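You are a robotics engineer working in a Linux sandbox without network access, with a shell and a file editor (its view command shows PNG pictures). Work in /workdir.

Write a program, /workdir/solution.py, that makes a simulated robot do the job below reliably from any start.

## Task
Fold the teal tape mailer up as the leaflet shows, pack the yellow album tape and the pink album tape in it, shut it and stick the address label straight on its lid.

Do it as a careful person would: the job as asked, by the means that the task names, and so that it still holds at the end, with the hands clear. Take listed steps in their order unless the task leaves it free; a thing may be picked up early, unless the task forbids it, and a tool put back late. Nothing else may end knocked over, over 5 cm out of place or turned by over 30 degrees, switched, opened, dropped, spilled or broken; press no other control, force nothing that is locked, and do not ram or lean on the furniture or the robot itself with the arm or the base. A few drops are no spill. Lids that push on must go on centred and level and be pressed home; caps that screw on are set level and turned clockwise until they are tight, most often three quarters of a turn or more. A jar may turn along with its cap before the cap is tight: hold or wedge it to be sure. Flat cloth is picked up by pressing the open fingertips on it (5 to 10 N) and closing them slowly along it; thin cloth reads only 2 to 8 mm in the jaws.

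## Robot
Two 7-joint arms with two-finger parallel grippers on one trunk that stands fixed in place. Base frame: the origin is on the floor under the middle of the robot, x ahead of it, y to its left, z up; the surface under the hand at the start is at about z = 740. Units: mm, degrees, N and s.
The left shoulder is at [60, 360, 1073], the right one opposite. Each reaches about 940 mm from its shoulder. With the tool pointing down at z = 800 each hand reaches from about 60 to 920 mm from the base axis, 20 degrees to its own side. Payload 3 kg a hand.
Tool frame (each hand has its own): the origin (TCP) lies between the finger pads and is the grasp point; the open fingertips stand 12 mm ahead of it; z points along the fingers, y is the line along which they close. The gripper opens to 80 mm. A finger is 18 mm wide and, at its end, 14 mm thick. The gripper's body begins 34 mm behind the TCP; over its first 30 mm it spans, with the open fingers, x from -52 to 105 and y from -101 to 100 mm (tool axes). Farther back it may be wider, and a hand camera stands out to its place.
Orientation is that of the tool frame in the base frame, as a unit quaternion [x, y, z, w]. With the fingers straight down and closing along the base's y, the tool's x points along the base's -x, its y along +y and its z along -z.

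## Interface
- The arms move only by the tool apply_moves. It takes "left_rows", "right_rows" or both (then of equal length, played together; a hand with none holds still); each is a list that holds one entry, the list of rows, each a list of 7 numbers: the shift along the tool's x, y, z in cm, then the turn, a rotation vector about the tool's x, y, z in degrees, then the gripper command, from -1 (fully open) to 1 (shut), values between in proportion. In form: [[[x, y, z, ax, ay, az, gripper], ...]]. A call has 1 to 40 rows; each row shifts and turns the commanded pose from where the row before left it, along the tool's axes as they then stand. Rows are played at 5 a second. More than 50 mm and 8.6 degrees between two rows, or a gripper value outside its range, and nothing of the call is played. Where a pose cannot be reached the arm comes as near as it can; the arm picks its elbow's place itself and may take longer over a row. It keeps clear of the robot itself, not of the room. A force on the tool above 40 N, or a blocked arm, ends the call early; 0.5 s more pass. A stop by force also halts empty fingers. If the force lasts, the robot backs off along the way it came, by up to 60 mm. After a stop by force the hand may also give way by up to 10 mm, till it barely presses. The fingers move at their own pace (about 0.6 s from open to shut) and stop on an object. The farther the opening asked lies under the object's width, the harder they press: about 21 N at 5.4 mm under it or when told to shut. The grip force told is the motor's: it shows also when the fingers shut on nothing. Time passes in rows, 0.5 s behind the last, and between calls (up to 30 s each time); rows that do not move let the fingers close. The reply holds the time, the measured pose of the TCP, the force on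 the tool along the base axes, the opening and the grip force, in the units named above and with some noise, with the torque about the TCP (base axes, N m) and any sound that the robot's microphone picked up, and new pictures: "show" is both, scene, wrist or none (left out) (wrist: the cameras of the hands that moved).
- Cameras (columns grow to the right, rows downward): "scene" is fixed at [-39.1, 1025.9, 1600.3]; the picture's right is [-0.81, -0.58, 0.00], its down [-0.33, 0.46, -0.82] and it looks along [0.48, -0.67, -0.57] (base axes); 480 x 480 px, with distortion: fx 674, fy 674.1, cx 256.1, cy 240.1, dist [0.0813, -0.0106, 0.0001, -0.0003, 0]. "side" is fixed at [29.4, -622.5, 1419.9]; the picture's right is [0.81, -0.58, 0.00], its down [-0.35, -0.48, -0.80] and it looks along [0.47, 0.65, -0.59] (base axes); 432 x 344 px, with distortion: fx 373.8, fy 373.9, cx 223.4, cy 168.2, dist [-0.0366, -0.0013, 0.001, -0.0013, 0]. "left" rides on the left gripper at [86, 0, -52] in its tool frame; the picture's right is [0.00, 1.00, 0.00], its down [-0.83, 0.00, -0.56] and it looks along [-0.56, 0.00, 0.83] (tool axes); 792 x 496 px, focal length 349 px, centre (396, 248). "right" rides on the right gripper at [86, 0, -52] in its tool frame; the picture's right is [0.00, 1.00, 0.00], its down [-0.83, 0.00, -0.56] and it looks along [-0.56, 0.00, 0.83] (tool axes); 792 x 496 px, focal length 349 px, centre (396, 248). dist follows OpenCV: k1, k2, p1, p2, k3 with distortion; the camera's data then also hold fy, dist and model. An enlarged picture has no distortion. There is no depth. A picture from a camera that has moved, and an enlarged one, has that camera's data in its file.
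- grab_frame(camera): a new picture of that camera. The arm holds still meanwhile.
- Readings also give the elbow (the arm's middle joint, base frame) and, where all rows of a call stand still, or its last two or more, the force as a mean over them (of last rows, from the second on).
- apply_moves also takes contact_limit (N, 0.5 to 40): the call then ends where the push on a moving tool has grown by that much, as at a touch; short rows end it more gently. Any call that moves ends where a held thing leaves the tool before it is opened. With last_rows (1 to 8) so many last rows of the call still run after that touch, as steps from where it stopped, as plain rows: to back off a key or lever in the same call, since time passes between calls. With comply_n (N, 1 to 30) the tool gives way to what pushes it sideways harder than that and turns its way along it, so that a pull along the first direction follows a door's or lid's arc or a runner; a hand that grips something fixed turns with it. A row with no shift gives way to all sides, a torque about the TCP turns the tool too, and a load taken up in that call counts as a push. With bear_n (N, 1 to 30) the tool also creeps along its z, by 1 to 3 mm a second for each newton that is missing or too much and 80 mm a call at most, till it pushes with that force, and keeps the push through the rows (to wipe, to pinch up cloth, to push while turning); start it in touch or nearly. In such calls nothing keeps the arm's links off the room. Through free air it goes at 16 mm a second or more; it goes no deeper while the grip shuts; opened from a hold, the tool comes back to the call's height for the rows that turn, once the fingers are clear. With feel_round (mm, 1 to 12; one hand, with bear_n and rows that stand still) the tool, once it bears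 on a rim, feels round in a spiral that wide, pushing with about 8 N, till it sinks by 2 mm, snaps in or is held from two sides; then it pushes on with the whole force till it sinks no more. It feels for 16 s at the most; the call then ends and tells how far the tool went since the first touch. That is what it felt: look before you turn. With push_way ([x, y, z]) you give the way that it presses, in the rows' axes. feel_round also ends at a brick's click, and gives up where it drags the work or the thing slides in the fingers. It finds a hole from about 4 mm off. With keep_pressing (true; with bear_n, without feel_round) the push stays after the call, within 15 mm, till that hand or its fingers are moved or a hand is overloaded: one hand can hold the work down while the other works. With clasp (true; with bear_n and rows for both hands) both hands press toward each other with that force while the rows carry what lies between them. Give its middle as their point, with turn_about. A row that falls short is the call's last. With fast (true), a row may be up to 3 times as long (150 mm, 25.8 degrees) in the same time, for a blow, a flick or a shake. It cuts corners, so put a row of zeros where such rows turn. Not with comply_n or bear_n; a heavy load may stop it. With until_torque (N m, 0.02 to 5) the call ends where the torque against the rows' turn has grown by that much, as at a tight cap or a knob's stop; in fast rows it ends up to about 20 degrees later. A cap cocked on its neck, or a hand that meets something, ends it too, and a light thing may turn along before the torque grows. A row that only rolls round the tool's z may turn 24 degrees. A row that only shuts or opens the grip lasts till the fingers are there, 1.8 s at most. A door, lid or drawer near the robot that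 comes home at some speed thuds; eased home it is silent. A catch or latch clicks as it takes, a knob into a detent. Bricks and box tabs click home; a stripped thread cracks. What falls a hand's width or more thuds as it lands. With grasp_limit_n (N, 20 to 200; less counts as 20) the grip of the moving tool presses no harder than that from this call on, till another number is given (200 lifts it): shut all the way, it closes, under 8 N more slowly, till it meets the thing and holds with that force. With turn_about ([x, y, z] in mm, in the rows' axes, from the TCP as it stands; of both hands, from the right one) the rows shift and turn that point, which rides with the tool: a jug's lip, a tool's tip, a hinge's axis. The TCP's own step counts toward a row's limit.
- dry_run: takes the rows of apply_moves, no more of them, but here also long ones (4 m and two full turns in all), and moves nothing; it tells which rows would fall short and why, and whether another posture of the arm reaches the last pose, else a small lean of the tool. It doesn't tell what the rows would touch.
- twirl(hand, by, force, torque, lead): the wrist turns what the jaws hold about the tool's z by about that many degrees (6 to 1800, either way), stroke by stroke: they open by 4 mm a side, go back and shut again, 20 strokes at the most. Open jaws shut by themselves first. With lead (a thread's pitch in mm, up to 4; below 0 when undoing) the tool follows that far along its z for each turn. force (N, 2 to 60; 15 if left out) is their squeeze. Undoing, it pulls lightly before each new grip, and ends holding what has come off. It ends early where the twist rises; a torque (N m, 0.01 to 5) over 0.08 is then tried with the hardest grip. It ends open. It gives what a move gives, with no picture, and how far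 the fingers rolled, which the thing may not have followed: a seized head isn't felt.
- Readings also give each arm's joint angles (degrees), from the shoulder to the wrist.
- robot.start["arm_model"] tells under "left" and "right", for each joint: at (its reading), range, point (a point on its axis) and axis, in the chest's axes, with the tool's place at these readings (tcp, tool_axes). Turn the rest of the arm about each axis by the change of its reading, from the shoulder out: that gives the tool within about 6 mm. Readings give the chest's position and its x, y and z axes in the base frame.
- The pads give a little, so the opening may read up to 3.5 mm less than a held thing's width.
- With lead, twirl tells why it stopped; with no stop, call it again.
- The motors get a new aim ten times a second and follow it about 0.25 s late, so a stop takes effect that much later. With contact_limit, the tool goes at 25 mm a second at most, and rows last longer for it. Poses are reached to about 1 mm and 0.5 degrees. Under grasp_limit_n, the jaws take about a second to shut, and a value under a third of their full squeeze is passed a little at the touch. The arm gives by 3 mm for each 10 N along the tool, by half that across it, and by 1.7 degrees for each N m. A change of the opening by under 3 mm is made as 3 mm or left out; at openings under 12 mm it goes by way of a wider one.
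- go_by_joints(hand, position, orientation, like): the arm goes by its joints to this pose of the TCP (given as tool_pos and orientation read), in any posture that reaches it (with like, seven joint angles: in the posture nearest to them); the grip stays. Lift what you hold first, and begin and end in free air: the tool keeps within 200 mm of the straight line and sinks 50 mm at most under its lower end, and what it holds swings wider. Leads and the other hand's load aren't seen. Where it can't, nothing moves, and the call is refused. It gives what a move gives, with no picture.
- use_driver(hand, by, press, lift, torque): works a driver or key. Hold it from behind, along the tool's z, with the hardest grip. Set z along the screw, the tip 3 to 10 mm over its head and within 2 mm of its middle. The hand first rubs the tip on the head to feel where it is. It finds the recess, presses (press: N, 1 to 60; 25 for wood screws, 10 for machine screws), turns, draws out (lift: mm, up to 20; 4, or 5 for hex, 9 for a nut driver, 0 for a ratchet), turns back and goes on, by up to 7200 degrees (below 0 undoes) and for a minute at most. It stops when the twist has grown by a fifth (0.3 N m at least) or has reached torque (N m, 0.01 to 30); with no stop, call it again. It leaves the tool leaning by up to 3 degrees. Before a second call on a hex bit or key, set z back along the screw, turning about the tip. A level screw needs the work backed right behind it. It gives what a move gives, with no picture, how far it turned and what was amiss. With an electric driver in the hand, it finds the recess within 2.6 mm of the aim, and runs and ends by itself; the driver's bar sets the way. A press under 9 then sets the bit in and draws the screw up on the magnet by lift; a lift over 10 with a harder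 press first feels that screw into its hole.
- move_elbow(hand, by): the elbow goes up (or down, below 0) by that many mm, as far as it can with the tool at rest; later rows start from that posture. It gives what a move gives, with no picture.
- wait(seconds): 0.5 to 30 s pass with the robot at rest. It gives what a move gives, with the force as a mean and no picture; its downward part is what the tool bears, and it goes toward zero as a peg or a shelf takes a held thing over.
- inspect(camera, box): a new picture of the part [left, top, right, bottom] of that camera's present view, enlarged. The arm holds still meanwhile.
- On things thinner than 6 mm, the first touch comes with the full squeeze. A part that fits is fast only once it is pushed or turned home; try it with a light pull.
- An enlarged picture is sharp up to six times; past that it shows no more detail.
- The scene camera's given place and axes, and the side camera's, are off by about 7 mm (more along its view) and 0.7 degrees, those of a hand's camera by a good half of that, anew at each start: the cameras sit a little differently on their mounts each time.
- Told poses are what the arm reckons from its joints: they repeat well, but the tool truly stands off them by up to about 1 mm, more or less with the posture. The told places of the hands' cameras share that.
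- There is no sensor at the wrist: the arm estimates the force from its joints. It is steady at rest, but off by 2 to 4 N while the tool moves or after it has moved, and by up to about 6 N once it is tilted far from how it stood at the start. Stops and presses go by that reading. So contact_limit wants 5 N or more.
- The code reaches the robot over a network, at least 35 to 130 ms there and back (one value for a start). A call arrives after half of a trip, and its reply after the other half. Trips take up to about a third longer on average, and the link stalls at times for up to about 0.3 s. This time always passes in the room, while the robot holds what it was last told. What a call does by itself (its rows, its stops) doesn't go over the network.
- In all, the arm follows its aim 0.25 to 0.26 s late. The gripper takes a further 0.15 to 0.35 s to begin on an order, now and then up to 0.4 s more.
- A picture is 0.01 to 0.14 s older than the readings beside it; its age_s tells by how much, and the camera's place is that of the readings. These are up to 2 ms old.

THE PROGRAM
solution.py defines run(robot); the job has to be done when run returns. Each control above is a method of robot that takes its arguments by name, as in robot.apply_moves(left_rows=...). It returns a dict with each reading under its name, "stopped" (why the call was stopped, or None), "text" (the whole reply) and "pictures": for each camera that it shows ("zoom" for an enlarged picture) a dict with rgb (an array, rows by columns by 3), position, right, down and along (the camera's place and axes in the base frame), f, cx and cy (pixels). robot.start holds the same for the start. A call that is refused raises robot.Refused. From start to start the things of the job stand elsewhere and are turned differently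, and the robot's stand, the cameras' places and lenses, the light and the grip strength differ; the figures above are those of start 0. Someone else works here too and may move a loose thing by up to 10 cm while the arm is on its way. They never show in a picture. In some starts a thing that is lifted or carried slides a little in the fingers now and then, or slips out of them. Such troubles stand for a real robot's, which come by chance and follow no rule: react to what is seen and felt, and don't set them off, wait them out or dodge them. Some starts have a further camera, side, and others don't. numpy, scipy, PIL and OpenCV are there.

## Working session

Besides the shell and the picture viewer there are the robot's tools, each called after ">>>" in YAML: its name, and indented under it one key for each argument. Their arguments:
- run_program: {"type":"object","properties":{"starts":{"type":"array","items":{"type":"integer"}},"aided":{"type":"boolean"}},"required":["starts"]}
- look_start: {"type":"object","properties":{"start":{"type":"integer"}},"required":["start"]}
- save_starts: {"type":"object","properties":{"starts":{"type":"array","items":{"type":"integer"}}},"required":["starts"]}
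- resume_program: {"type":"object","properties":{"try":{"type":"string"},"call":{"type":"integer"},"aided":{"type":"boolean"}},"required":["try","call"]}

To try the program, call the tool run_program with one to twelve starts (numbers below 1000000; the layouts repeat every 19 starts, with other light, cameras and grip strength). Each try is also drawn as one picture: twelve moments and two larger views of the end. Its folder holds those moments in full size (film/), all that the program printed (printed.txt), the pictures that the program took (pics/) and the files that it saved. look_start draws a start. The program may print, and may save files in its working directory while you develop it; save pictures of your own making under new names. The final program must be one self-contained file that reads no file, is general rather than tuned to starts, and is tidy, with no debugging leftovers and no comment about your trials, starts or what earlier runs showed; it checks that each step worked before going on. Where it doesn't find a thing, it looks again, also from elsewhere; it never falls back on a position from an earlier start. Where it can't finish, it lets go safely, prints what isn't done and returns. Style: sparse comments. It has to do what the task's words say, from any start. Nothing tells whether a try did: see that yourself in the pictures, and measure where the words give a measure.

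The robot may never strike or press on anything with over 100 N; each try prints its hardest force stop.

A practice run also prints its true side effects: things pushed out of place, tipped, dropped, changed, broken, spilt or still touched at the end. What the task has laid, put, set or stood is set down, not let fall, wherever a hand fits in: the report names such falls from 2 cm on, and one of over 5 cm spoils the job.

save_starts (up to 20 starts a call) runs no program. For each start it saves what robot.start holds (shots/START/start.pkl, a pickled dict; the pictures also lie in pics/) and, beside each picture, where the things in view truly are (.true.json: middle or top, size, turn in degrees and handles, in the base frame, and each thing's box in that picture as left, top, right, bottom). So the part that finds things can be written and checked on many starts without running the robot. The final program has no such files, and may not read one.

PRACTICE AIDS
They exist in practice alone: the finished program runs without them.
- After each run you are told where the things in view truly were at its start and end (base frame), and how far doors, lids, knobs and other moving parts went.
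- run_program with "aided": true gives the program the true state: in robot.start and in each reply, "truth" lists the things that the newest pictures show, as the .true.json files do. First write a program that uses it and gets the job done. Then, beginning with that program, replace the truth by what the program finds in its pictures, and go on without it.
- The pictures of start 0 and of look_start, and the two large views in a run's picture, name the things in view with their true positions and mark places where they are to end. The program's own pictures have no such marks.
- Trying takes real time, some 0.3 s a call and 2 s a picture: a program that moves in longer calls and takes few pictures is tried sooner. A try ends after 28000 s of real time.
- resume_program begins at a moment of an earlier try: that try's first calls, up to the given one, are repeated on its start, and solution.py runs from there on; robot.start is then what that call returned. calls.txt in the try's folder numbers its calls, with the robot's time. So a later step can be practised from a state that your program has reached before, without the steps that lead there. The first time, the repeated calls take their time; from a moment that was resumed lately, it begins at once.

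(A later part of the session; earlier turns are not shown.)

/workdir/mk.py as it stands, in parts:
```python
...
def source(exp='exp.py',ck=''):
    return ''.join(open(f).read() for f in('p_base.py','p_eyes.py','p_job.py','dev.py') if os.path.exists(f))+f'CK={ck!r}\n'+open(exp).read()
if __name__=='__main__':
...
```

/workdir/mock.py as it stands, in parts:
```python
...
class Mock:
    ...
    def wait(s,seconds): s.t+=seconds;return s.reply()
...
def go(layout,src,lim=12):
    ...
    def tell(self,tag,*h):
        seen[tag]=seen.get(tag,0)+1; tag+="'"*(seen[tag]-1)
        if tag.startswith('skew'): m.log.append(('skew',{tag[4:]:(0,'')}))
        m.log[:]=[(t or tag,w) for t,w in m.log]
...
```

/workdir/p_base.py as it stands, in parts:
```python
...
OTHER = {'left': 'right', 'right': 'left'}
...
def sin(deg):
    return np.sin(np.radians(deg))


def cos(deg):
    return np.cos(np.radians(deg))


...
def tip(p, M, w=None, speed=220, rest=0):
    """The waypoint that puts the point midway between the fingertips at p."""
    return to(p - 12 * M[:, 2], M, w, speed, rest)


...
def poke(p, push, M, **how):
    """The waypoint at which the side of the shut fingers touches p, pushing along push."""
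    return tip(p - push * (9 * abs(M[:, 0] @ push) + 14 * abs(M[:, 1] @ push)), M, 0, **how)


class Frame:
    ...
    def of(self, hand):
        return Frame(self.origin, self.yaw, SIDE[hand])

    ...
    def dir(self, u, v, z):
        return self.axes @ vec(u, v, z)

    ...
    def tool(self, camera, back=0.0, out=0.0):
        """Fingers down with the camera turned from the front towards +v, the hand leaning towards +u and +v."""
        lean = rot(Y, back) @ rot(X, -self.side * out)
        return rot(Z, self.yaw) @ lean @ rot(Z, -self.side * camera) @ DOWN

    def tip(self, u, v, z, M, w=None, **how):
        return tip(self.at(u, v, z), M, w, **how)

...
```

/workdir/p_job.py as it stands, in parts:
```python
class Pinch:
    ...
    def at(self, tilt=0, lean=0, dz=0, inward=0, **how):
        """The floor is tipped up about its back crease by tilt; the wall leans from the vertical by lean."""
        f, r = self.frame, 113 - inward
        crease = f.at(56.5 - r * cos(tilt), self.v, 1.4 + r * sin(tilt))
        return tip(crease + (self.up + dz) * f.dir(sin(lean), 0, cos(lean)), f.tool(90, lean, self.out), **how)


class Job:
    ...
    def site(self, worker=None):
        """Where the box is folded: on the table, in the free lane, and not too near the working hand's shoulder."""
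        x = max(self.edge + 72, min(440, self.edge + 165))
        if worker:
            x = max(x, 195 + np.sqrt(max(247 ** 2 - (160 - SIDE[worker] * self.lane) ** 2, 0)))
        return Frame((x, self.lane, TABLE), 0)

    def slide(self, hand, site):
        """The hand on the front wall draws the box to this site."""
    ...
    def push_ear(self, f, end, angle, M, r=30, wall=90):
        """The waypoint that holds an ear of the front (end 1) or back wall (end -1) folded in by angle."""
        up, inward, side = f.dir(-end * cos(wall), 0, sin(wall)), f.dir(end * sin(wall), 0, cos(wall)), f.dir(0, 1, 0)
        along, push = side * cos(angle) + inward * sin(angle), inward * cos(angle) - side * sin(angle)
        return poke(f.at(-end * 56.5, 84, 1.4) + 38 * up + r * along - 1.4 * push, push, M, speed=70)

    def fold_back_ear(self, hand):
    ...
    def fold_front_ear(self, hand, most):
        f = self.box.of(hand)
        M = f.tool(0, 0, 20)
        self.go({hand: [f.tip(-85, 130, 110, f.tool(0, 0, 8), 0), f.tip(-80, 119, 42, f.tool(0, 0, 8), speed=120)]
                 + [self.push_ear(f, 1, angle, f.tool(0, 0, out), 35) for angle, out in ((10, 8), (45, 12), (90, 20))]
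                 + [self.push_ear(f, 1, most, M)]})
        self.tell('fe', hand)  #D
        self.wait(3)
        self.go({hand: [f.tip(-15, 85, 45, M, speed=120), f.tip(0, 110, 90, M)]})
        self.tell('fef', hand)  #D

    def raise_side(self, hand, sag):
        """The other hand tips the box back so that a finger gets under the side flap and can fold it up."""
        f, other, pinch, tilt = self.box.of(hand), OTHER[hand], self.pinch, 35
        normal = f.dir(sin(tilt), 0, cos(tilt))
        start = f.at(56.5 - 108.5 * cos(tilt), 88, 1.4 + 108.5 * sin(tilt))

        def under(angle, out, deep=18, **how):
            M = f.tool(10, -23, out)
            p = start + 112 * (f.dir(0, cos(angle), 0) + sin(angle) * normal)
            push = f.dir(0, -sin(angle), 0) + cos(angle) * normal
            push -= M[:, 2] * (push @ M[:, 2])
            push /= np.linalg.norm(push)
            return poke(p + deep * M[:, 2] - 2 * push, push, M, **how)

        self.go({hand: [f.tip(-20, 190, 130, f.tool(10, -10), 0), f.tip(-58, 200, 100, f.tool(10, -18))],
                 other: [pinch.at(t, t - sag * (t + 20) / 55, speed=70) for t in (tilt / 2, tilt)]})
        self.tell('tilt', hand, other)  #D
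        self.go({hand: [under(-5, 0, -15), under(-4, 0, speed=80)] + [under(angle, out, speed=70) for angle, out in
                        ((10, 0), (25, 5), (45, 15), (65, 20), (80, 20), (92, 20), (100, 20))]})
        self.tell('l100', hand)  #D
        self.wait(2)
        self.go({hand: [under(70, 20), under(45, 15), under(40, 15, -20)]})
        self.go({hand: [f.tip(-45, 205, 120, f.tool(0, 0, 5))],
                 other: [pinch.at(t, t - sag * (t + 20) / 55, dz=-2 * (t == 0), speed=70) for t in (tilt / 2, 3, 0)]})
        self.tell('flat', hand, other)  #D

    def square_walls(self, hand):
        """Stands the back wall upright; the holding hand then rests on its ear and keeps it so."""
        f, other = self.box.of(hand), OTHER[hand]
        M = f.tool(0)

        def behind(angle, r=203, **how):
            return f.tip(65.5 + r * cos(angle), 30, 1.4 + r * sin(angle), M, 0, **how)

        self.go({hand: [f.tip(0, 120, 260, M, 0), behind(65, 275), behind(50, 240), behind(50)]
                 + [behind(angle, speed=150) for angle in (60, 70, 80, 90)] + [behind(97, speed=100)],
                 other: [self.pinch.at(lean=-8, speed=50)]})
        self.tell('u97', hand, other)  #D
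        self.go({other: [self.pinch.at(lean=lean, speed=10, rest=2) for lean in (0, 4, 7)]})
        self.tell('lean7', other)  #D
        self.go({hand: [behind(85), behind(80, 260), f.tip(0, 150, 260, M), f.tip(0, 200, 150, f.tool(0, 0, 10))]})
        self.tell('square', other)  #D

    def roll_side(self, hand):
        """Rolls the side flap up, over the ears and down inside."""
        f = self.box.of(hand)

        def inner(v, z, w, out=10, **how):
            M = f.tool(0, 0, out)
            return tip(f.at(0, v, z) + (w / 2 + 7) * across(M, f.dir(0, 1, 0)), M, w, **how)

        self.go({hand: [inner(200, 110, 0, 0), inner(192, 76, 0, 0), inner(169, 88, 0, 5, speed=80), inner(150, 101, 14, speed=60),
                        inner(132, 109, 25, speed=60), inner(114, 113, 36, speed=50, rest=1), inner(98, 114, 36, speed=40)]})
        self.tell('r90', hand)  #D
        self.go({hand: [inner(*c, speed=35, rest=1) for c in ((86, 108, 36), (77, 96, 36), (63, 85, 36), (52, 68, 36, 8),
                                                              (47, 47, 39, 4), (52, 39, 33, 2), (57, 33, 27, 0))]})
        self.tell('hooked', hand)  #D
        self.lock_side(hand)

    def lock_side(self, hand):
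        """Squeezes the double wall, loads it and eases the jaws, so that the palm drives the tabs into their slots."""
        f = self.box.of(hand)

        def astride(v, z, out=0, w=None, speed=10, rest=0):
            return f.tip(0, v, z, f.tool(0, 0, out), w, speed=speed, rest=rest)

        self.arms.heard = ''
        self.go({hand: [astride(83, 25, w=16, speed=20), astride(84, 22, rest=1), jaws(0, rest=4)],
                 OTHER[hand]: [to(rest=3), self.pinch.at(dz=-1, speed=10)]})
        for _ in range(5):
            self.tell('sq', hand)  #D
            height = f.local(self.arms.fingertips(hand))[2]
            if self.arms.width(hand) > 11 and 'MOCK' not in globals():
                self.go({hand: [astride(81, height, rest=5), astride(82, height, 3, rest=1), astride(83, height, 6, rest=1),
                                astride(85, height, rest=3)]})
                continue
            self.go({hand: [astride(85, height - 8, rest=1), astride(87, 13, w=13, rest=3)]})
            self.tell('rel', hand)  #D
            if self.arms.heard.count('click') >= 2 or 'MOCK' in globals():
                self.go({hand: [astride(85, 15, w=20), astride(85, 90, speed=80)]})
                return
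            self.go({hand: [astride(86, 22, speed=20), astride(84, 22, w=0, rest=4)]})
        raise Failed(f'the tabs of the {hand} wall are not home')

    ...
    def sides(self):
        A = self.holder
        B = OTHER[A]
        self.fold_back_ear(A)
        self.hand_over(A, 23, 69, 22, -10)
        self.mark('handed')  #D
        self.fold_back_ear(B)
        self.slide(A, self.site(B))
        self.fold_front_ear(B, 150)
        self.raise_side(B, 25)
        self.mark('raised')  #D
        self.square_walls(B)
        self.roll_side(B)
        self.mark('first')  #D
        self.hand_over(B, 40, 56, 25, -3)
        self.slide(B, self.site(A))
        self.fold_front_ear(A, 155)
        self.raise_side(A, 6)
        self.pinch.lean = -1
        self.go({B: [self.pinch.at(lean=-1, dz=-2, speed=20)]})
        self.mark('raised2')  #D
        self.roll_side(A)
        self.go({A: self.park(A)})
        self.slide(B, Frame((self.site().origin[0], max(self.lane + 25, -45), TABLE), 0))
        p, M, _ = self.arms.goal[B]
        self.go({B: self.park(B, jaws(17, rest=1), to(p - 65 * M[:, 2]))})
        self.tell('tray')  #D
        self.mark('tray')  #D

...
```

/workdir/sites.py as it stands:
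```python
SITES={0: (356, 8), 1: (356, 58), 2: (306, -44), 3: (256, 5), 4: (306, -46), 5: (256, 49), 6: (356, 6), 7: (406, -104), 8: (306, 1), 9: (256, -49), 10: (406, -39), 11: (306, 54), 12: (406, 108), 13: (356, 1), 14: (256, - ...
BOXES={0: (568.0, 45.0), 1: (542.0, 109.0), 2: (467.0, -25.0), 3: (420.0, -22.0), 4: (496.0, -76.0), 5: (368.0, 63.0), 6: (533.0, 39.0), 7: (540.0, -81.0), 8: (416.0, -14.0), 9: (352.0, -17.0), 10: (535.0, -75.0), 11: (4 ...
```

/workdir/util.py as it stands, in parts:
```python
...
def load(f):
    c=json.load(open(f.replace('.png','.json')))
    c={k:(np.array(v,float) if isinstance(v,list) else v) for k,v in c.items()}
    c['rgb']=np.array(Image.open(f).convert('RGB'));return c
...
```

>>> run_program:
  starts: [19,34,45,43]
  aided: true

```text
start 19: the program ran to its end; ended at 118 s after 37 calls; force stops 0; side effects: tape mailer front is still touched; picture: runs/074_start19/film.png
truly, at the start (base frame, mm): teal tape mailer middle [568.0, 45.0, 741.0], turned -91.0 degrees; yellow album tape middle [468.0, -349.0, 783.0], turned -136.0 degrees; teal tape mailer inside top [572.0, 45.0, 743.0], turned -91.0 degrees; pink album tape middle [516.0, -400.0, 783.0], turned -136.0 degrees; address label middle [470.0, 382.0, 815.0], turned -85.0 degrees; teal tape mailer left outer wall middle [571.0, 164.0, 741.0], turned to -0.0 degrees (shut 90.0, open 0.0); teal tape mailer left wall top middle [572.0, 198.0, 741.0], turned to 0.0 degrees (shut 90.0, open 0.0); teal tape mailer left inner wall middle [573.0, 231.0, 741.0], turned to 0.0 degrees (shut 90.0, open 0.0); teal tape mailer left back ear middle [657.0, 153.0, 741.0], turned to 0.0 degrees (shut 90.0, open 0.0); teal tape mailer left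 front ear middle [485.0, 156.0, 741.0], turned to -0.0 degrees (shut 90.0, open 0.0); tape holder middle [492.0, -375.0, 751.0], turned -136.0 degrees; teal tape mailer back wall middle [656.0, 43.0, 741.0], turned to -0.0 degrees (shut 90.0, open 0.0); teal tape mailer left lid wing middle [744.0, 140.0, 741.0], turned to 0.0 degrees (shut 90.0, open 0.0); teal tape mailer front wall middle [482.0, 47.0, 741.0], turned to 0.0 degrees (shut 90.0, open 0.0); power tube middle [585.0, -507.0, 794.0], turned -90.0 degrees; preamp tube middle [520.0, -507.0, 780.0], turned -90.0 degrees
truly, at the end (base frame, mm): teal tape mailer middle [452.0, 8.0, 775.0], turned -90.0 degrees; yellow album tape middle [468.0, -349.0, 783.0], turned -136.0 degrees; teal tape mailer inside top [456.0, 8.0, 774.0], turned -90.0 degrees; pink album tape middle [516.0, -400.0, 783.0], turned -136.0 degrees; address label middle [470.0, 382.0, 815.0], turned -85.0 degrees; teal tape mailer left front ear middle [410.0, 117.0, 837.0], turned to -1.4 degrees (shut 90.0, open 0.0); teal tape mailer front wall middle [411.0, 8.0, 838.0], turned to 64.2 degrees (shut 90.0, open 0.0); teal tape mailer left outer wall middle [452.0, 127.0, 775.0], turned to 0.2 degrees (shut 90.0, open 0.0); teal tape mailer right inner wall middle [452.0, -179.0, 775.0], turned to -0.0 degrees (shut 90.0, open 0.0); teal tape mailer right wall top middle [452.0, -145.0, 775.0], turned to -0.0 degrees (shut 90.0, open 0.0); teal tape mailer left wall top middle [452.0, 160.0, 775.0], turned to -0.0 degrees (shut 90.0, open 0.0); teal tape mailer left back ear middle [510.0, 99.0, 778.0], turned to 74.5 degrees (shut 90.0, open 0.0); teal tape mailer right outer wall middle [452.0, -111.0, 775.0], turned to 0.3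 degrees (shut 90.0, open 0.0); teal tape mailer right front ear middle [435.0, -81.0, 832.0], turned to 82.0 degrees (shut 90.0, open 0.0); teal tape mailer left inner wall middle [452.0, 194.0, 775.0], turned to -0.0 degrees (shut 90.0, open 0.0); teal tape mailer back wall middle [524.0, 8.0, 758.0], turned to 67.4 degrees (shut 90.0, open 0.0)
truly, parts that move: teal tape mailer left outer wall turns from 90 (shut) to 0 (open) degrees: -0 at the start, -0 to 0.6 on the way, 0.2 at the end; teal tape mailer left wall top turns from 90 (shut) to 0 (open) degrees: 0 at the start, 0 to 0 on the way, -0 at the end; teal tape mailer left inner wall turns from 90 (shut) to 0 (open) degrees: 0 at the start, 0 to 0 on the way, -0 at the end; teal tape mailer left back ear turns from 90 (shut) to 0 (open) degrees: 0 at the start, 0 to 133.2 on the way, 74.5 at the end; teal tape mailer left front ear turns from 90 (shut) to 0 (open) degrees: -0 at the start, -1.4 to 0.5 on the way, -1.4 at the end; teal tape mailer back wall turns from 90 (shut) to 0 (open) degrees: -0 at the start, -0 to 136.5 on the way, 67.4 at the end; teal tape mailer left lid wing turns from 90 (shut) to 0 (open) degrees: 0 at the start, 0 to 1.3 on the way, 1.3 at the end; teal tape mailer front wall turns from 90 (shut) to 0 (open) degrees: 0 at the start, -31.6 to 89.5 on the way, 64.2 at the end
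FAILED a hand did not get to its place
fail t118 L(-31,69,88.2) F(-2,-0,3) w2.7 R(-57,-199,81.7) F(-2,-0,-1) w0.0 box(12,0,35) y0 t36 bw=67 fw=64 lbe=74 rfe=82

start 34: the program ran to its end; ended at 119 s after 38 calls; force stops 0; side effects: tape mailer front is still touched; picture: runs/074_start34/film.png
truly, at the start (base frame, mm): teal tape mailer middle [386.0, -57.0, 741.0], turned -97.0 degrees; yellow album tape middle [417.0, -445.0, 783.0], turned 135.0 degrees; teal tape mailer inside top [390.0, -57.0, 743.0], turned -97.0 degrees; pink album tape middle [367.0, -494.0, 783.0], turned 135.0 degrees; address label middle [274.0, 281.0, 815.0], turned -69.0 degrees; pickup leaflet middle [626.0, -470.0, 873.0], turned 90.0 degrees; teal tape mailer left back ear middle [485.0, 42.0, 741.0], turned to 0.0 degrees (shut 90.0, open 0.0); teal tape mailer left outer wall middle [401.0, 61.0, 741.0], turned to -0.0 degrees (shut 90.0, open 0.0); teal tape mailer left wall top middle [405.0, 95.0, 741.0], turned to 0.0 degrees (shut 90.0, open 0.0); teal tape mailer left inner wall middle [409.0, 128.0, 741.0], turned to 0.0 degrees (shut 90.0, open 0.0); teal tape mailer left lid wing middle [570.0, 21.0, 741.0], turned to 0.0 degrees (shut 90.0, open 0.0); teal tape mailer back wall middle [473.0, -67.0, 741.0], turned to -0.0 degrees (shut 90.0, open 0.0); mailer leaflet middle [595.0, 274.0, 873.0], turned -88.0 degrees; teal tape mailer lid middle [558.0, -78.0, 741.0], turned to -0.0 degrees (shut 90.0, open 0.0); power tube middle [435.0, -607.0, 794.0], turned -90.0 degrees; teal tape mailer left front ear middle [315.0, 63.0, 741.0], turned to -0.0 degrees (shut 90.0, open 0.0)
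truly, at the end (base frame, mm): teal tape mailer middle [446.0, -100.0, 775.0], turned -90.0 degrees; yellow album tape middle [417.0, -445.0, 783.0], turned 135.0 degrees; teal tape mailer inside top [450.0, -100.0, 774.0], turned -90.0 degrees; pink album tape middle [367.0, -494.0, 783.0], turned 135.0 degrees; address label middle [274.0, 281.0, 815.0], turned -69.0 degrees; teal tape mailer left front ear middle [405.0, 10.0, 836.0], turned to 0.0 degrees (shut 90.0, open 0.0); teal tape mailer front wall middle [405.0, -100.0, 837.0], turned to 65.1 degrees (shut 90.0, open 0.0); teal tape mailer left outer wall middle [446.0, 19.0, 775.0], turned to 0.3 degrees (shut 90.0, open 0.0); teal tape mailer right inner wall middle [447.0, -286.0, 775.0], turned to -0.0 degrees (shut 90.0, open 0.0); teal tape mailer left wall top middle [446.0, 53.0, 776.0], turned to -0.0 degrees (shut 90.0, open 0.0); teal tape mailer right wall top middle [447.0, -252.0, 775.0], turned to -0.0 degrees (shut 90.0, open 0.0); teal tape mailer left back ear middle [504.0, -8.0, 779.0], turned to 75.1 degrees (shut 90.0, open 0.0); teal tape mailer right front ear middle [429.0, -189.0, 831.0], turned to 80.2 degrees (shut 90.0, open 0.0); teal tape mailer right outer wall middle [446.0, -219.0, 774.0], turned to 0.6 degrees (shut 90.0, open 0.0); teal tape mailer left inner wall middle [446.0, 87.0, 776.0], turned to -0.0 degrees (shut 90.0, open 0.0); teal tape mailer back wall middle [518.0, -100.0, 759.0], turned to 68.4 degrees (shut 90.0, open 0.0)
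truly, parts that move: teal tape mailer left back ear turns from 90 (shut) to 0 (open) degrees: 0 at the start, 0 to 134.2 on the way, 75.1 at the end; teal tape mailer left outer wall turns from 90 (shut) to 0 (open) degrees: -0 at the start, -0 to 0.8 on the way, 0.3 at the end; teal tape mailer left wall top turns from 90 (shut) to 0 (open) degrees: 0 at the start, 0 to 0 on the way, -0 at the end; teal tape mailer left inner wall turns from 90 (shut) to 0 (open) degrees: 0 at the start, 0 to 0 on the way, -0 at the end; teal tape mailer left lid wing turns from 90 (shut) to 0 (open) degrees: 0 at the start, 0 to 1 on the way, 1 at the end; teal tape mailer back wall turns from 90 (shut) to 0 (open) degrees: -0 at the start, -0 to 136.9 on the way, 68.4 at the end; teal tape mailer lid turns from 90 (shut) to 0 (open) degrees: -0 at the start, -2.5 to 3.7 on the way, -0.1 at the end; teal tape mailer left front ear turns from 90 (shut) to 0 (open) degrees: -0 at the start, -0 to -0 on the way, 0 at the end
FAILED a hand did not get to its place
fail t119 L(-31,69,88.4) F(-0,-1,2) w2.9 R(-57,-200,93.7) F(2,1,-0) w0.0 box(11,0,35) y0 t35 bw=68 fw=65 lbe=75 rfe=80

start 45: the program ran to its end; ended at 173 s after 57 calls; force stops 0; side effects: tape mailer front is still touched; tape mailer left side is still touched; tape mailer left inner is still touched; picture: runs/074_start45/film.png
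truly, at the start (base frame, mm): teal tape mailer middle [540.0, -81.0, 741.0], turned -89.0 degrees; yellow album tape middle [592.0, -388.0, 783.0], turned 167.0 degrees; teal tape mailer inside top [544.0, -81.0, 743.0], turned -89.0 degrees; pink album tape middle [576.0, -456.0, 783.0], turned 167.0 degrees; address label middle [498.0, 280.0, 815.0], turned -104.0 degrees; tape holder middle [584.0, -422.0, 751.0], turned 167.0 degrees; teal tape mailer right inner wall middle [544.0, -267.0, 741.0], turned to 0.0 degrees (shut 90.0, open 0.0); teal tape mailer right wall top middle [543.0, -234.0, 741.0], turned to 0.0 degrees (shut 90.0, open 0.0); label feeder middle [535.0, 271.0, 777.0], turned -104.0 degrees; teal tape mailer left inner wall middle [536.0, 105.0, 741.0], turned to 0.0 degrees (shut 90.0, open 0.0); teal tape mailer left wall top middle [537.0, 72.0, 741.0], turned to 0.0 degrees (shut 90.0, open 0.0); teal tape mailer right outer wall middle [543.0, -200.0, 741.0], turned to -0.0 degrees (shut 90.0, open 0.0); teal tape mailer left back ear middle [623.0, 31.0, 741.0], turned to 0.0 degrees (shut 90.0, open 0.0); mailer leaflet middle [797.0, 268.0, 873.0], turned -86.0 degrees; pickup leaflet middle [826.0, -470.0, 873.0], turned 90.0 degrees; power tube middle [635.0, -607.0, 794.0], turned -90.0 degrees
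truly, at the end (base frame, mm): teal tape mailer middle [478.0, -103.0, 742.0], turned -90.0 degrees; yellow album tape middle [592.0, -388.0, 783.0], turned 167.0 degrees; teal tape mailer inside top [482.0, -103.0, 743.0], turned -90.0 degrees; pink album tape middle [576.0, -456.0, 783.0], turned 167.0 degrees; address label middle [498.0, 280.0, 815.0], turned -104.0 degrees; teal tape mailer left outer wall middle [478.0, -15.0, 772.0], turned to 90.3 degrees (shut 90.0, open 0.0); teal tape mailer left inner wall middle [478.0, -21.0, 775.0], turned to 113.5 degrees (shut 90.0, open 0.0); teal tape mailer left wall top middle [478.0, -19.0, 804.0], turned to 66.4 degrees (shut 90.0, open 0.0); teal tape mailer left front ear middle [447.0, -18.0, 771.0], turned to 89.8 degrees (shut 90.0, open 0.0); teal tape mailer right front ear middle [422.0, -213.0, 771.0], turned to 1.1 degrees (shut 90.0, open 0.0); teal tape mailer left back ear middle [514.0, -18.0, 774.0], turned to 89.8 degrees (shut 90.0, open 0.0); teal tape mailer front wall middle [422.0, -103.0, 772.0], turned to 90.1 degrees (shut 90.0, open 0.0); teal tape mailer right outer wall middle [478.0, -222.0, 742.0], turned to 0.6 degrees (shut 90.0, open 0.0); teal tape mailer right back ear middle [515.0, -195.0, 774.0], turned to 73.1 degrees (shut 90.0, open 0.0); teal tape mailer right wall top middle [478.0, -256.0, 742.0], turned to -0.0 degrees (shut 90.0, open 0.0); teal tape mailer back wall middle [539.0, -103.0, 772.0], turned to 82.3 degrees (shut 90.0, open 0.0)
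truly, parts that move: teal tape mailer right inner wall turns from 90 (shut) to 0 (open) degrees: 0 at the start, 0 to 0 on the way, -0 at the end; teal tape mailer right wall top turns from 90 (shut) to 0 (open) degrees: 0 at the start, 0 to 0 on the way, -0 at the end; teal tape mailer left inner wall turns from 90 (shut) to 0 (open) degrees: 0 at the start, 0 to 115.2 on the way, 113.5 at the end; teal tape mailer left wall top turns from 90 (shut) to 0 (open) degrees: 0 at the start, 0 to 69.4 on the way, 66.4 at the end; teal tape mailer right outer wall turns from 90 (shut) to 0 (open) degrees: -0 at the start, -0 to 0.8 on the way, 0.6 at the end; teal tape mailer left back ear turns from 90 (shut) to 0 (open) degrees: 0 at the start, -0.2 to 135.6 on the way, 89.8 at the end; teal tape mailer right front ear turns from 90 (shut) to 0 (open) degrees: -0 at the start, -0 to 1.2 on the way, 1.1 at the end; teal tape mailer front wall turns from 90 (shut) to 0 (open) degrees: 0 at the start, -31.5 to 92.5 on the way, 90.1 at the end
FAILED the tabs of the left wall are not home
fail t173 L(1,86,20.7) F(1,5,-2) w9.1 R(-56,-70,23.2) F(0,-2,1) w2.9 box(0,1,2) y0 t0 bw=82 liw=114 lwt=66 rbe=73

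start 43: the program ran to its end; ended at 173 s after 56 calls; force stops 0; side effects: tape mailer front is still touched; tape mailer right side is still touched; tape mailer right inner is still touched; tape mailer right roll is still touched; picture: runs/074_start43/film.png
truly, at the start (base frame, mm): teal tape mailer middle [368.0, 63.0, 741.0], turned -91.0 degrees; yellow album tape middle [434.0, -268.0, 783.0], turned 147.0 degrees; teal tape mailer inside top [372.0, 63.0, 743.0], turned -91.0 degrees; pink album tape middle [395.0, -326.0, 783.0], turned 147.0 degrees; address label middle [355.0, 348.0, 815.0], turned -74.0 degrees; pickup leaflet middle [676.0, -320.0, 873.0], turned 90.0 degrees; teal tape mailer left lid wing middle [544.0, 158.0, 741.0], turned to 0.0 degrees (shut 90.0, open 0.0); teal tape mailer left back ear middle [457.0, 171.0, 741.0], turned to 0.0 degrees (shut 90.0, open 0.0); tape holder middle [415.0, -297.0, 751.0], turned 147.0 degrees; teal tape mailer lid middle [541.0, 59.0, 741.0], turned to -0.0 degrees (shut 90.0, open 0.0); mailer leaflet middle [633.0, 435.0, 873.0], turned -90.0 degrees; teal tape mailer back wall middle [455.0, 61.0, 741.0], turned to -0.0 degrees (shut 90.0, open 0.0); label feeder middle [392.0, 358.0, 777.0], turned -74.0 degrees; teal tape mailer tuck flap middle [622.0, 57.0, 741.0], turned to -0.0 degrees (shut 90.0, open 0.0); teal tape mailer left outer wall middle [371.0, 182.0, 741.0], turned to -0.0 degrees (shut 90.0, open 0.0); power tube middle [485.0, -457.0, 794.0], turned -90.0 degrees
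truly, at the end (base frame, mm): teal tape mailer middle [423.0, 50.0, 742.0], turned -89.0 degrees; yellow album tape middle [434.0, -268.0, 783.0], turned 147.0 degrees; teal tape mailer inside top [427.0, 50.0, 743.0], turned -89.0 degrees; pink album tape middle [395.0, -326.0, 783.0], turned 147.0 degrees; address label middle [355.0, 348.0, 815.0], turned -74.0 degrees; teal tape mailer right outer wall middle [424.0, -39.0, 772.0], turned to 90.0 degrees (shut 90.0, open 0.0); teal tape mailer right inner wall middle [424.0, -32.0, 775.0], turned to 110.8 degrees (shut 90.0, open 0.0); teal tape mailer right front ear middle [392.0, -36.0, 771.0], turned to 89.6 degrees (shut 90.0, open 0.0); teal tape mailer right wall top middle [424.0, -35.0, 804.0], turned to 69.2 degrees (shut 90.0, open 0.0); teal tape mailer left front ear middle [365.0, 159.0, 771.0], turned to 0.0 degrees (shut 90.0, open 0.0); teal tape mailer right back ear middle [460.0, -35.0, 774.0], turned to 89.6 degrees (shut 90.0, open 0.0); teal tape mailer front wall middle [366.0, 49.0, 772.0], turned to 89.2 degrees (shut 90.0, open 0.0); teal tape mailer left outer wall middle [422.0, 169.0, 742.0], turned to 0.5 degrees (shut 90.0, open 0.0); teal tape mailer left back ear middle [459.0, 142.0, 774.0], turned to 74.0 degrees (shut 90.0, open 0.0); teal tape mailer left wall top middle [422.0, 202.0, 742.0], turned to -0.0 degrees (shut 90.0, open 0.0); teal tape mailer back wall middle [484.0, 50.0, 772.0], turned to 82.5 degrees (shut 90.0, open 0.0)
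truly, parts that move: teal tape mailer left lid wing turns from 90 (shut) to 0 (open) degrees: 0 at the start, -7.5 to 1.3 on the way, -1.2 at the end; teal tape mailer left back ear turns from 90 (shut) to 0 (open) degrees: 0 at the start, 0 to 133.3 on the way, 74 at the end; teal tape mailer lid turns from 90 (shut) to 0 (open) degrees: -0 at the start, -2.5 to 10.4 on the way, 10.4 at the end; teal tape mailer back wall turns from 90 (shut) to 0 (open) degrees: -0 at the start, -0 to 137 on the way, 82.5 at the end; teal tape mailer tuck flap turns from 90 (shut) to 0 (open) degrees: -0 at the start, -0 to 7.1 on the way, 7.1 at the end; teal tape mailer left outer wall turns from 90 (shut) to 0 (open) degrees: -0 at the start, -0 to 0.8 on the way, 0.5 at the end; teal tape mailer left wall top turns from 90 (shut) to 0 (open) degrees: 0 at the start, 0 to 0 on the way, -0 at the end; teal tape mailer left inner wall turns from 90 (shut) to 0 (open) degrees: 0 at the start, 0 to 0 on the way, -0 at the end
FAILED the tabs of the right wall are not home
fail t173 L(-56,69,23.7) F(3,-2,-1) w2.9 R(-0,-84,20.1) F(-2,-2,7) w9.4 box(2,1,2) y1 t0 bw=82 lbe=74 riw=111 rwt=69
```

```bash
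cd /workdir && for s in 19 34; do echo == $s; grep -E -A1 "^(shove|pinch|T100|fef|tilt)|!" runs/074_start$s/trace.txt | grep -v '^--' | cut -c1-200 | tail -12; done;  for s in 45 43; do echo == $s; sed -n '/^square/,$p' runs/074_start$s/trace.txt | cut -c1-130; grep ! runs/074_start$s/trace.txt; done
```

```text
== 19
shove #6 t21 R(-107,-25,81.7) F(-9,-2,4) w0.0 box(7,-1,27) y0 t26 bw=26 fw=7
hop #8 t26 R(-109,-60,13.1) F(-1,-0,0) w43.7 box(1,0,7) y0 t5 bw=5
pinch #10 t32 L(100,21,7.9) F(-3,0,20) w80.0 R(-57,-60,90.0) F(3,2,1) w2.7 box(9,-1,36) y0 t32 bw=27 fw=21 lid=5
  ! 12 stopped in row 12 (right hand): the force on the tool changed by as much as was asked; the
stood #12 t36 L(99,21,7.9) F(-2,0,3) w80.0 R(-57,-60,31.8) F(-3,-3,1) w2.7 box(0,-1,2) y0 t0 fw=90
T100 #16 t48 R(65,-61,141.3) F(-1,-5,14) w2.7 box(66,-1,57) y0 t99 bw=99 fw=-31
off #17 t53 R(65,-60,141.1) F(-1,-3,12) w2.7 box(67,0,57) y0 t99 bw=99 fw=-32
fef #35 t114 R(1,-110,89.2) F(0,-1,-2) w0.0 box(2,-1,2) y0 t0 fw=79 lbe=74 rbe=74 rfe=82
tilt #36 t117 R(-57,-200,99.7) F(-0,-0,1) w0.0 L(-31,69,88.3) F(-2,1,2) w2.7 box(12,-1,35) y0 t36 bw=68 fw=64 lbe=74 rfe=82
  ! 37 right hand short row 1 (row 1: joint 7 at its end (1 is at the shoulder); short by 18.0 mm and 2.0 degrees)
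fail #37 t118 L(-31,69,88.2) F(-2,-0,3) w2.7 R(-57,-199,81.7) F(-2,-0,-1) w0.0 box(12,0,35) y0 t36 bw=67 fw=64 lbe=74 rfe=82
== 34
shove #6 t20 R(-106,-26,82.1) F(-6,-2,4) w0.0 box(7,-0,27) y0 t26 bw=26 fw=7
hop #8 t26 R(-109,-60,12.5) F(-0,-0,1) w44.3 box(1,0,7) y0 t5 bw=5
pinch #10 t33 L(101,21,7.8) F(-2,2,21) w79.9 R(-58,-60,90.1) F(6,2,1) w2.9 box(9,0,35) y0 t32 bw=28 fw=21 lid=4
  ! 12 stopped in row 11 (right hand): the force on the tool changed by as much as was asked; the
stood #12 t37 L(100,21,7.5) F(-1,-0,2) w79.9 R(-57,-60,33.9) F(1,-1,3) w2.9 box(0,-1,2) y0 t0 fw=89
T100 #16 t48 R(66,-61,142.3) F(1,-6,20) w2.9 box(68,-1,57) y0 t101 bw=100 fw=-33
off #17 t52 R(66,-60,142.1) F(2,-5,18) w2.9 box(68,-1,57) y0 t101 bw=101 fw=-34
fef #36 t116 R(1,-110,87.2) F(2,0,0) w0.0 box(1,1,2) y0 t0 fw=79 lbe=75 rbe=74 rfe=80
tilt #37 t118 R(-58,-200,98.5) F(-0,1,1) w0.0 L(-31,69,88.7) F(-1,-1,1) w2.9 box(11,1,35) y0 t35 bw=68 fw=65 lbe=75 rfe=80
  ! 38 right hand short row 1 (row 1: the arm can't take that pose from this posture; short by 32.0 mm and 4.0 degrees)
fail #38 t119 L(-31,69,88.4) F(-0,-1,2) w2.9 R(-57,-200,93.7) F(2,1,-0) w0.0 box(11,0,35) y0 t35 bw=68 fw=65 lbe=75 rfe=80
== 45
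square #43 t136 R(-53,-69,26.6) F(0,3,4) w2.9 box(2,2,3) y0 t2 bw=92 fw=92 rbe=74
r90 #44 t139 L(-1,123,107.6) F(3,1,-2) w35.9 box(3,2,3) y0 t2 fw=92 lbe=89 lfe=89 liw=4 low=87 lwt=4 rbe=75
hooked #45 t144 L(-1,78,32.6) F(-3,2,2) w27.4 box(4,1,3) y-1 t2 bw=91 fw=91 liw=86 low=90 lwt=67 rbe=77
  ! 46 stopped in row 4 (left hand): the held thing left the tool; the commanded pose is now the 
sq #47 t148 L(1,85,21.6) F(-1,5,-1) w8.9 box(1,0,2) y-1 t0 bw=82 liw=115 lwt=65 rbe=73
rel #48 t151 L(1,85,20.0) F(1,-1,12) w13.1 box(1,0,2) y-1 t0 bw=82 liw=109 lwt=68 rbe=73
sq #49 t154 L(1,86,21.6) F(1,3,-2) w8.9 box(0,1,2) y0 t0 bw=82 liw=115 lwt=65 rbe=73
rel #50 t156 L(1,85,20.0) F(-2,1,13) w13.1 box(0,0,2) y0 t0 bw=82 liw=108 lwt=69 rbe=73
sq #51 t158 L(1,86,21.1) F(0,4,-3) w8.9 box(0,1,2) y0 t0 bw=82 liw=114 lwt=66 rbe=73
rel #52 t161 L(1,85,19.9) F(0,1,16) w13.3 box(0,1,2) y0 t0 bw=82 liw=107 lwt=69 rbe=73
sq #53 t163 L(1,86,21.0) F(1,3,-1) w9.1 box(0,1,2) y0 t0 bw=82 liw=113 lwt=66 rbe=73
rel #54 t166 L(1,85,19.8) F(-1,1,17) w13.1 box(0,1,2) y0 t0 bw=82 liw=108 lwt=69 rbe=73
sq #55 t168 L(1,86,21.1) F(-1,3,-2) w9.1 box(0,1,2) y0 t0 bw=82 liw=114 lwt=66 rbe=73
rel #56 t171 L(1,85,19.9) F(-1,1,15) w13.3 box(0,1,2) y0 t0 bw=82 liw=107 lwt=69 rbe=73
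fail #57 t173 L(1,86,20.7) F(1,5,-2) w9.1 R(-56,-70,23.2) F(0,-2,1) w2.9 box(0,1,2) y0 t0 bw=82 liw=114 lwt=66 rbe=73
  ! 12 stopped in row 12 (left hand): the force on the tool changed by as much as was asked; the 
  ! 46 stopped in row 4 (left hand): the held thing left the tool; the commanded pose is now the 
== 43
square #43 t136 L(-52,69,26.7) F(-2,0,8) w2.9 box(3,0,3) y0 t2 bw=92 fw=92 lbe=74
r90 #44 t140 R(1,-123,106.8) F(0,-3,0) w35.6 box(4,1,3) y0 t2 fw=92 lbe=75 rbe=89 rfe=89 riw=5 rlw=-3 row=84 rwt=5
hooked #45 t145 R(-0,-77,31.8) F(0,1,4) w27.0 box(4,1,3) y1 t2 bw=91 fw=91 lbe=78 riw=88 rlw=-2 row=90 rwt=67
sq #46 t148 R(-1,-84,20.5) F(-3,-1,4) w9.0 box(3,1,2) y1 t0 bw=82 lbe=74 riw=112 rwt=68
rel #47 t151 R(-0,-83,19.8) F(-5,0,26) w13.7 box(3,1,2) y1 t0 bw=82 lbe=74 riw=107 rwt=69
sq #48 t153 R(-1,-84,20.1) F(-1,-1,5) w9.4 box(2,1,2) y1 t0 bw=82 lbe=74 riw=110 rwt=70
rel #49 t156 R(-0,-84,19.6) F(-4,-1,26) w13.3 box(2,1,2) y1 t0 bw=82 lbe=74 riw=109 rwt=70
sq #50 t158 R(-0,-84,20.1) F(-2,-2,4) w9.4 box(2,1,2) y1 t0 bw=82 lbe=74 riw=111 rwt=69
rel #51 t161 R(0,-84,19.7) F(-2,1,25) w13.3 box(2,1,2) y1 t0 bw=82 lbe=74 riw=109 rwt=70
sq #52 t163 R(-0,-84,20.2) F(-1,-1,3) w9.4 box(2,1,2) y1 t0 bw=82 lbe=74 riw=111 rwt=69
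rel #53 t166 R(-0,-84,19.8) F(-3,-1,26) w13.3 box(2,1,2) y1 t0 bw=83 lbe=74 riw=109 rwt=70
sq #54 t168 R(-1,-84,20.2) F(-1,-2,5) w9.4 box(2,1,2) y1 t0 bw=82 lbe=74 riw=111 rwt=69
rel #55 t171 R(0,-84,19.8) F(-2,-1,25) w13.3 box(2,1,2) y1 t0 bw=82 lbe=74 riw=109 rwt=70
fail #56 t173 L(-56,69,23.7) F(3,-2,-1) w2.9 R(-0,-84,20.1) F(-2,-2,7) w9.4 box(2,1,2) y1 t0 bw=82 lbe=74 riw=111 rwt=69
  ! 12 stopped in row 12 (right hand): the force on the tool changed by as much as was asked; the
```

```bash
cd /workdir && cat > jl.py <<'E'
import sys,pickle,numpy as np,glob,re
d=glob.glob('runs/'+sys.argv[1].replace(':','_start'))[0];L=pickle.load(open(d+'/log.pkl','rb'))
T={int(m[2]):m[1] for m in re.finditer(r'^(\S+) #(\d+)',open(d+'/trace.txt').read(),re.M)}
off=0 if min(T)<5 else max(T)-len(L)
for i,(k,kw,o) in enumerate(L):
    n=i+1+off
    if int(sys.argv[2])<=n<=int(sys.argv[3]):
        print(n,T.get(n,''),*[h[0].upper()+str([round(a) for a in o[h+'_joint angles']]).replace(' ','')+'ez%.0f'%o[h+'_elbow'][2] for h in('left','right') if h+'_rows' in kw or kw.get('hand')==h])
E
python3 jl.py 074:19 26 37; python3 jl.py 074:34 31 38; python3 jl.py 074:43 35 45; python3 jl.py 074:45 35 45
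```

```text
26 take L[-59,82,66,147,-108,48,0]ez1085
27 handed L[-59,81,65,149,-120,48,6]ez1088 R[-70,72,82,151,-82,50,76]ez1162
28 be R[-61,83,63,134,-110,29,24]ez1074
29 be1 R[-64,84,62,143,-122,32,36]ez1068
30 be140 R[-54,83,72,136,-107,51,85]ez1087
31 
32 bef R[-64,80,78,143,-89,56,77]ez1110
33 fe R[-54,83,71,141,-99,52,86]ez1086
34 
35 fef R[-63,80,78,143,-88,55,77]ez1113
36 tilt L[-60,81,77,142,-80,55,-13]ez1102 R[-91,2,107,162,-81,7,86]ez1390
37 fail R[-104,-9,122,156,-108,-1,118]ez1378
31 
32 bef R[-40,-4,67,163,68,24,-37]ez1390
33 slid L[-35,77,67,137,-117,46,20]ez1113
34 fe R[-32,25,51,159,12,0,4]ez1337
35 
36 fef R[-59,18,72,158,10,13,2]ez1365
37 tilt L[-40,79,76,132,-79,50,-3]ez1115 R[-150,3,144,165,-103,0,86]ez1392
38 fail R[-148,1,144,162,-116,-1,101]ez1390
35 fef R[-57,80,78,142,-90,54,84]ez1114
36 tilt L[-70,81,78,149,-80,57,-16]ez1103 R[-67,55,88,161,-100,58,92]ez1251
37 l100 R[-50,64,80,141,-109,45,90]ez1198
38 
39  R[-75,58,86,158,-109,42,85]ez1238
40 flat L[-68,80,63,155,-121,47,2]ez1093 R[-71,57,89,155,-74,55,79]ez1245
41 u97 L[-68,80,64,154,-118,47,1]ez1095 R[-32,52,85,120,-57,68,80]ez1262
42 lean7 L[-67,81,66,150,-97,49,-11]ez1091
43 square R[-72,61,90,150,-70,56,72]ez1226
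44 r90 R[-52,61,80,142,-76,51,83]ez1216
45 hooked R[-31,62,68,131,-80,56,91]ez1192
35 fef L[-44,79,77,128,-86,53,82]ez1113
36 tilt L[-53,61,83,148,-99,64,90]ez1216 R[-74,78,78,143,-72,57,-28]ez1123
37 l100 L[-39,72,79,128,-108,50,84]ez1157
38 
39  L[-60,65,82,146,-107,49,84]ez1197
40 flat L[-56,66,85,141,-76,63,81]ez1197 R[-75,76,63,150,-112,42,-12]ez1111
41 u97 L[-19,62,82,102,-64,77,79]ez1210 R[-74,76,64,150,-110,42,-14]ez1112
42 lean7 R[-72,77,67,146,-87,47,-24]ez1114
43 square L[-57,68,87,136,-73,63,75]ez1185
44 r90 L[-41,70,79,128,-78,60,82]ez1167
45 hooked L[-23,72,70,115,-81,65,87]ez1142
```

```bash
cd /workdir
python3 - <<'E'
j=open('p_job.py').read()
a=j.index("    def raise_side(");b=j.index("    def square_walls(")
j=j[:a]+'''    def raise_side(self, hand, tilt, sag):
        """The other hand tips the box back so that a finger gets under the side flap and can fold it up."""
        f, other, pinch = self.box.of(hand), OTHER[hand], self.pinch
        normal = f.dir(sin(tilt), 0, cos(tilt))
        start = f.at(56.5 - 108.5 * cos(tilt), 88, 1.4 + 108.5 * sin(tilt))

        def under(angle, out, deep=18, **how):
            M = f.tool(25, tilt - 59, out)
            p = start + 112 * (f.dir(0, cos(angle), 0) + sin(angle) * normal)
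            push = f.dir(0, -sin(angle), 0) + cos(angle) * normal
            push -= M[:, 2] * (push @ M[:, 2])
            push /= np.linalg.norm(push)
            return poke(p + deep * M[:, 2] - 2 * push, push, M, **how)

        def tipped(t):
            return pinch.at(t, t - sag * min(1, (t + 20) / 55), dz=-2 * (t == 0), speed=70)

        self.go({hand: [f.tip(-20, 170, 160, f.tool(20), 0), under(-5, 0, -40)], other: [tipped(t) for t in (17, 35, tilt)]})
        self.tell('tilt', hand, other)  #D
        self.go({hand: [under(-5, 0, -15), under(-4, 0, speed=80)] + [under(angle, out, speed=70) for angle, out in
                        ((10, 0), (25, 5), (45, 12), (65, 15), (80, 18), (92, 20), (100, 20))]})
        self.tell('l100', hand)  #D
        self.wait(2)
        self.go({hand: [under(70, 15), under(45, 12), under(40, 12, -20), f.tip(-30, 205, 160, f.tool(10, 0, 5))]})
        self.go({other: [tipped(t) for t in (35, 17, 3, 0)]})
        self.tell('flat', hand, other)  #D

'''+j[b:]
j=j.replace("self.raise_side(B, 25)","self.raise_side(B, 50, 25)").replace("self.raise_side(A, 6)","self.raise_side(A, 45, 6)")
j=j.replace("195 + np.sqrt(max(247 ** 2 -","125 + np.sqrt(max(312 ** 2 -")
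j=j.replace("""        self.fold_back_ear(B)
        self.slide(A, self.site(B))
""","""        self.slide(A, self.site(B))
        self.fold_back_ear(B)
""")
j=j.replace("[f.tip(-85, 130, 110, f.tool(0, 0, 8), 0), f.tip(-80, 119, 42, f.tool(0, 0, 8), speed=120)]","[f.tip(-82, 122, 100, f.tool(10, 6, 8), 0), f.tip(-80, 119, 42, f.tool(10, 6, 8), speed=120)]")
j=j.replace("self.push_ear(f, 1, angle, f.tool(0, 0, out), 35) for angle, out in ((10, 8), (45, 12), (90, 20))","self.push_ear(f, 1, angle, f.tool(0, back, out), 35) for angle, back, out in ((10, 6, 8), (45, 3, 12), (90, 0, 20))")
j=j.replace("""            self.go({hand: [astride(85, height - 8, rest=1), astride(87, 13, w=13, rest=3)]})
""","""            self.go({hand: [astride(88, 22, -1, w=14, rest=3)]})
            self.tell('ease', hand)  #D
            self.go({hand: [astride(89, 19, -2), astride(90, 13, -3, rest=3)]})
""")
j=j.replace("""        self.lock_side(hand)
""","""        self.mark('hooked' + hand)  #D
        self.lock_side(hand)
""")
open('p_job.py','w').write(j)
m=open('mock.py').read().replace("d-270","d-306");open('mock.py','w').write(m)
E
cat sites.py e_full.py > exp.py; echo "def rest(j): pass" >> exp.py; LIM=4 python3 mock.py exp.py | cut -c1-260
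```

```text
tilt' | nearL  [1:-13 3:-7 5:-28 11:-12 16:-29 17:-12]; R:pickup l6 [3 5 9 14 15 16]; nearR  [15:-7]; reachR  [15:-1]
l100' | nearL  [1:-6 3:0 5:-20 11:-4 16:-22 17:-5]
be | L:labelfe cam [5:1]
be1' | R:pinkalb l5p [5:1]; R:picksup body [15:2]
off | R:pickup body [7:3]
T138 | R:pickup l6 [8:4]
tilt | nearR  [9:-2 14:-6 15:-7]
l100 | nearR  [9:3 14:-2 15:-2]; R:pickup l7 [15:3]
scoop | nearR  [15:-3]
pinch | nearR  [15:-3]
stood | nearR  [15:1]
turned | nearR  [15:-34]
be1 | L:labelfe l5p [15:2]
handed | nearR  [15:-20]
be' | nearR  [15:-19]; R:picksup body [15]; R:pinkalb l5p [16:4]
slid'' | nearR  [15:-26]
flat' | nearR  [15:-22]
r90' | nearR  [15:-17]
sq' | nearR  [15:-17]
slid''' | nearR  [15:-19]
tray | nearR  [15:-28]
```

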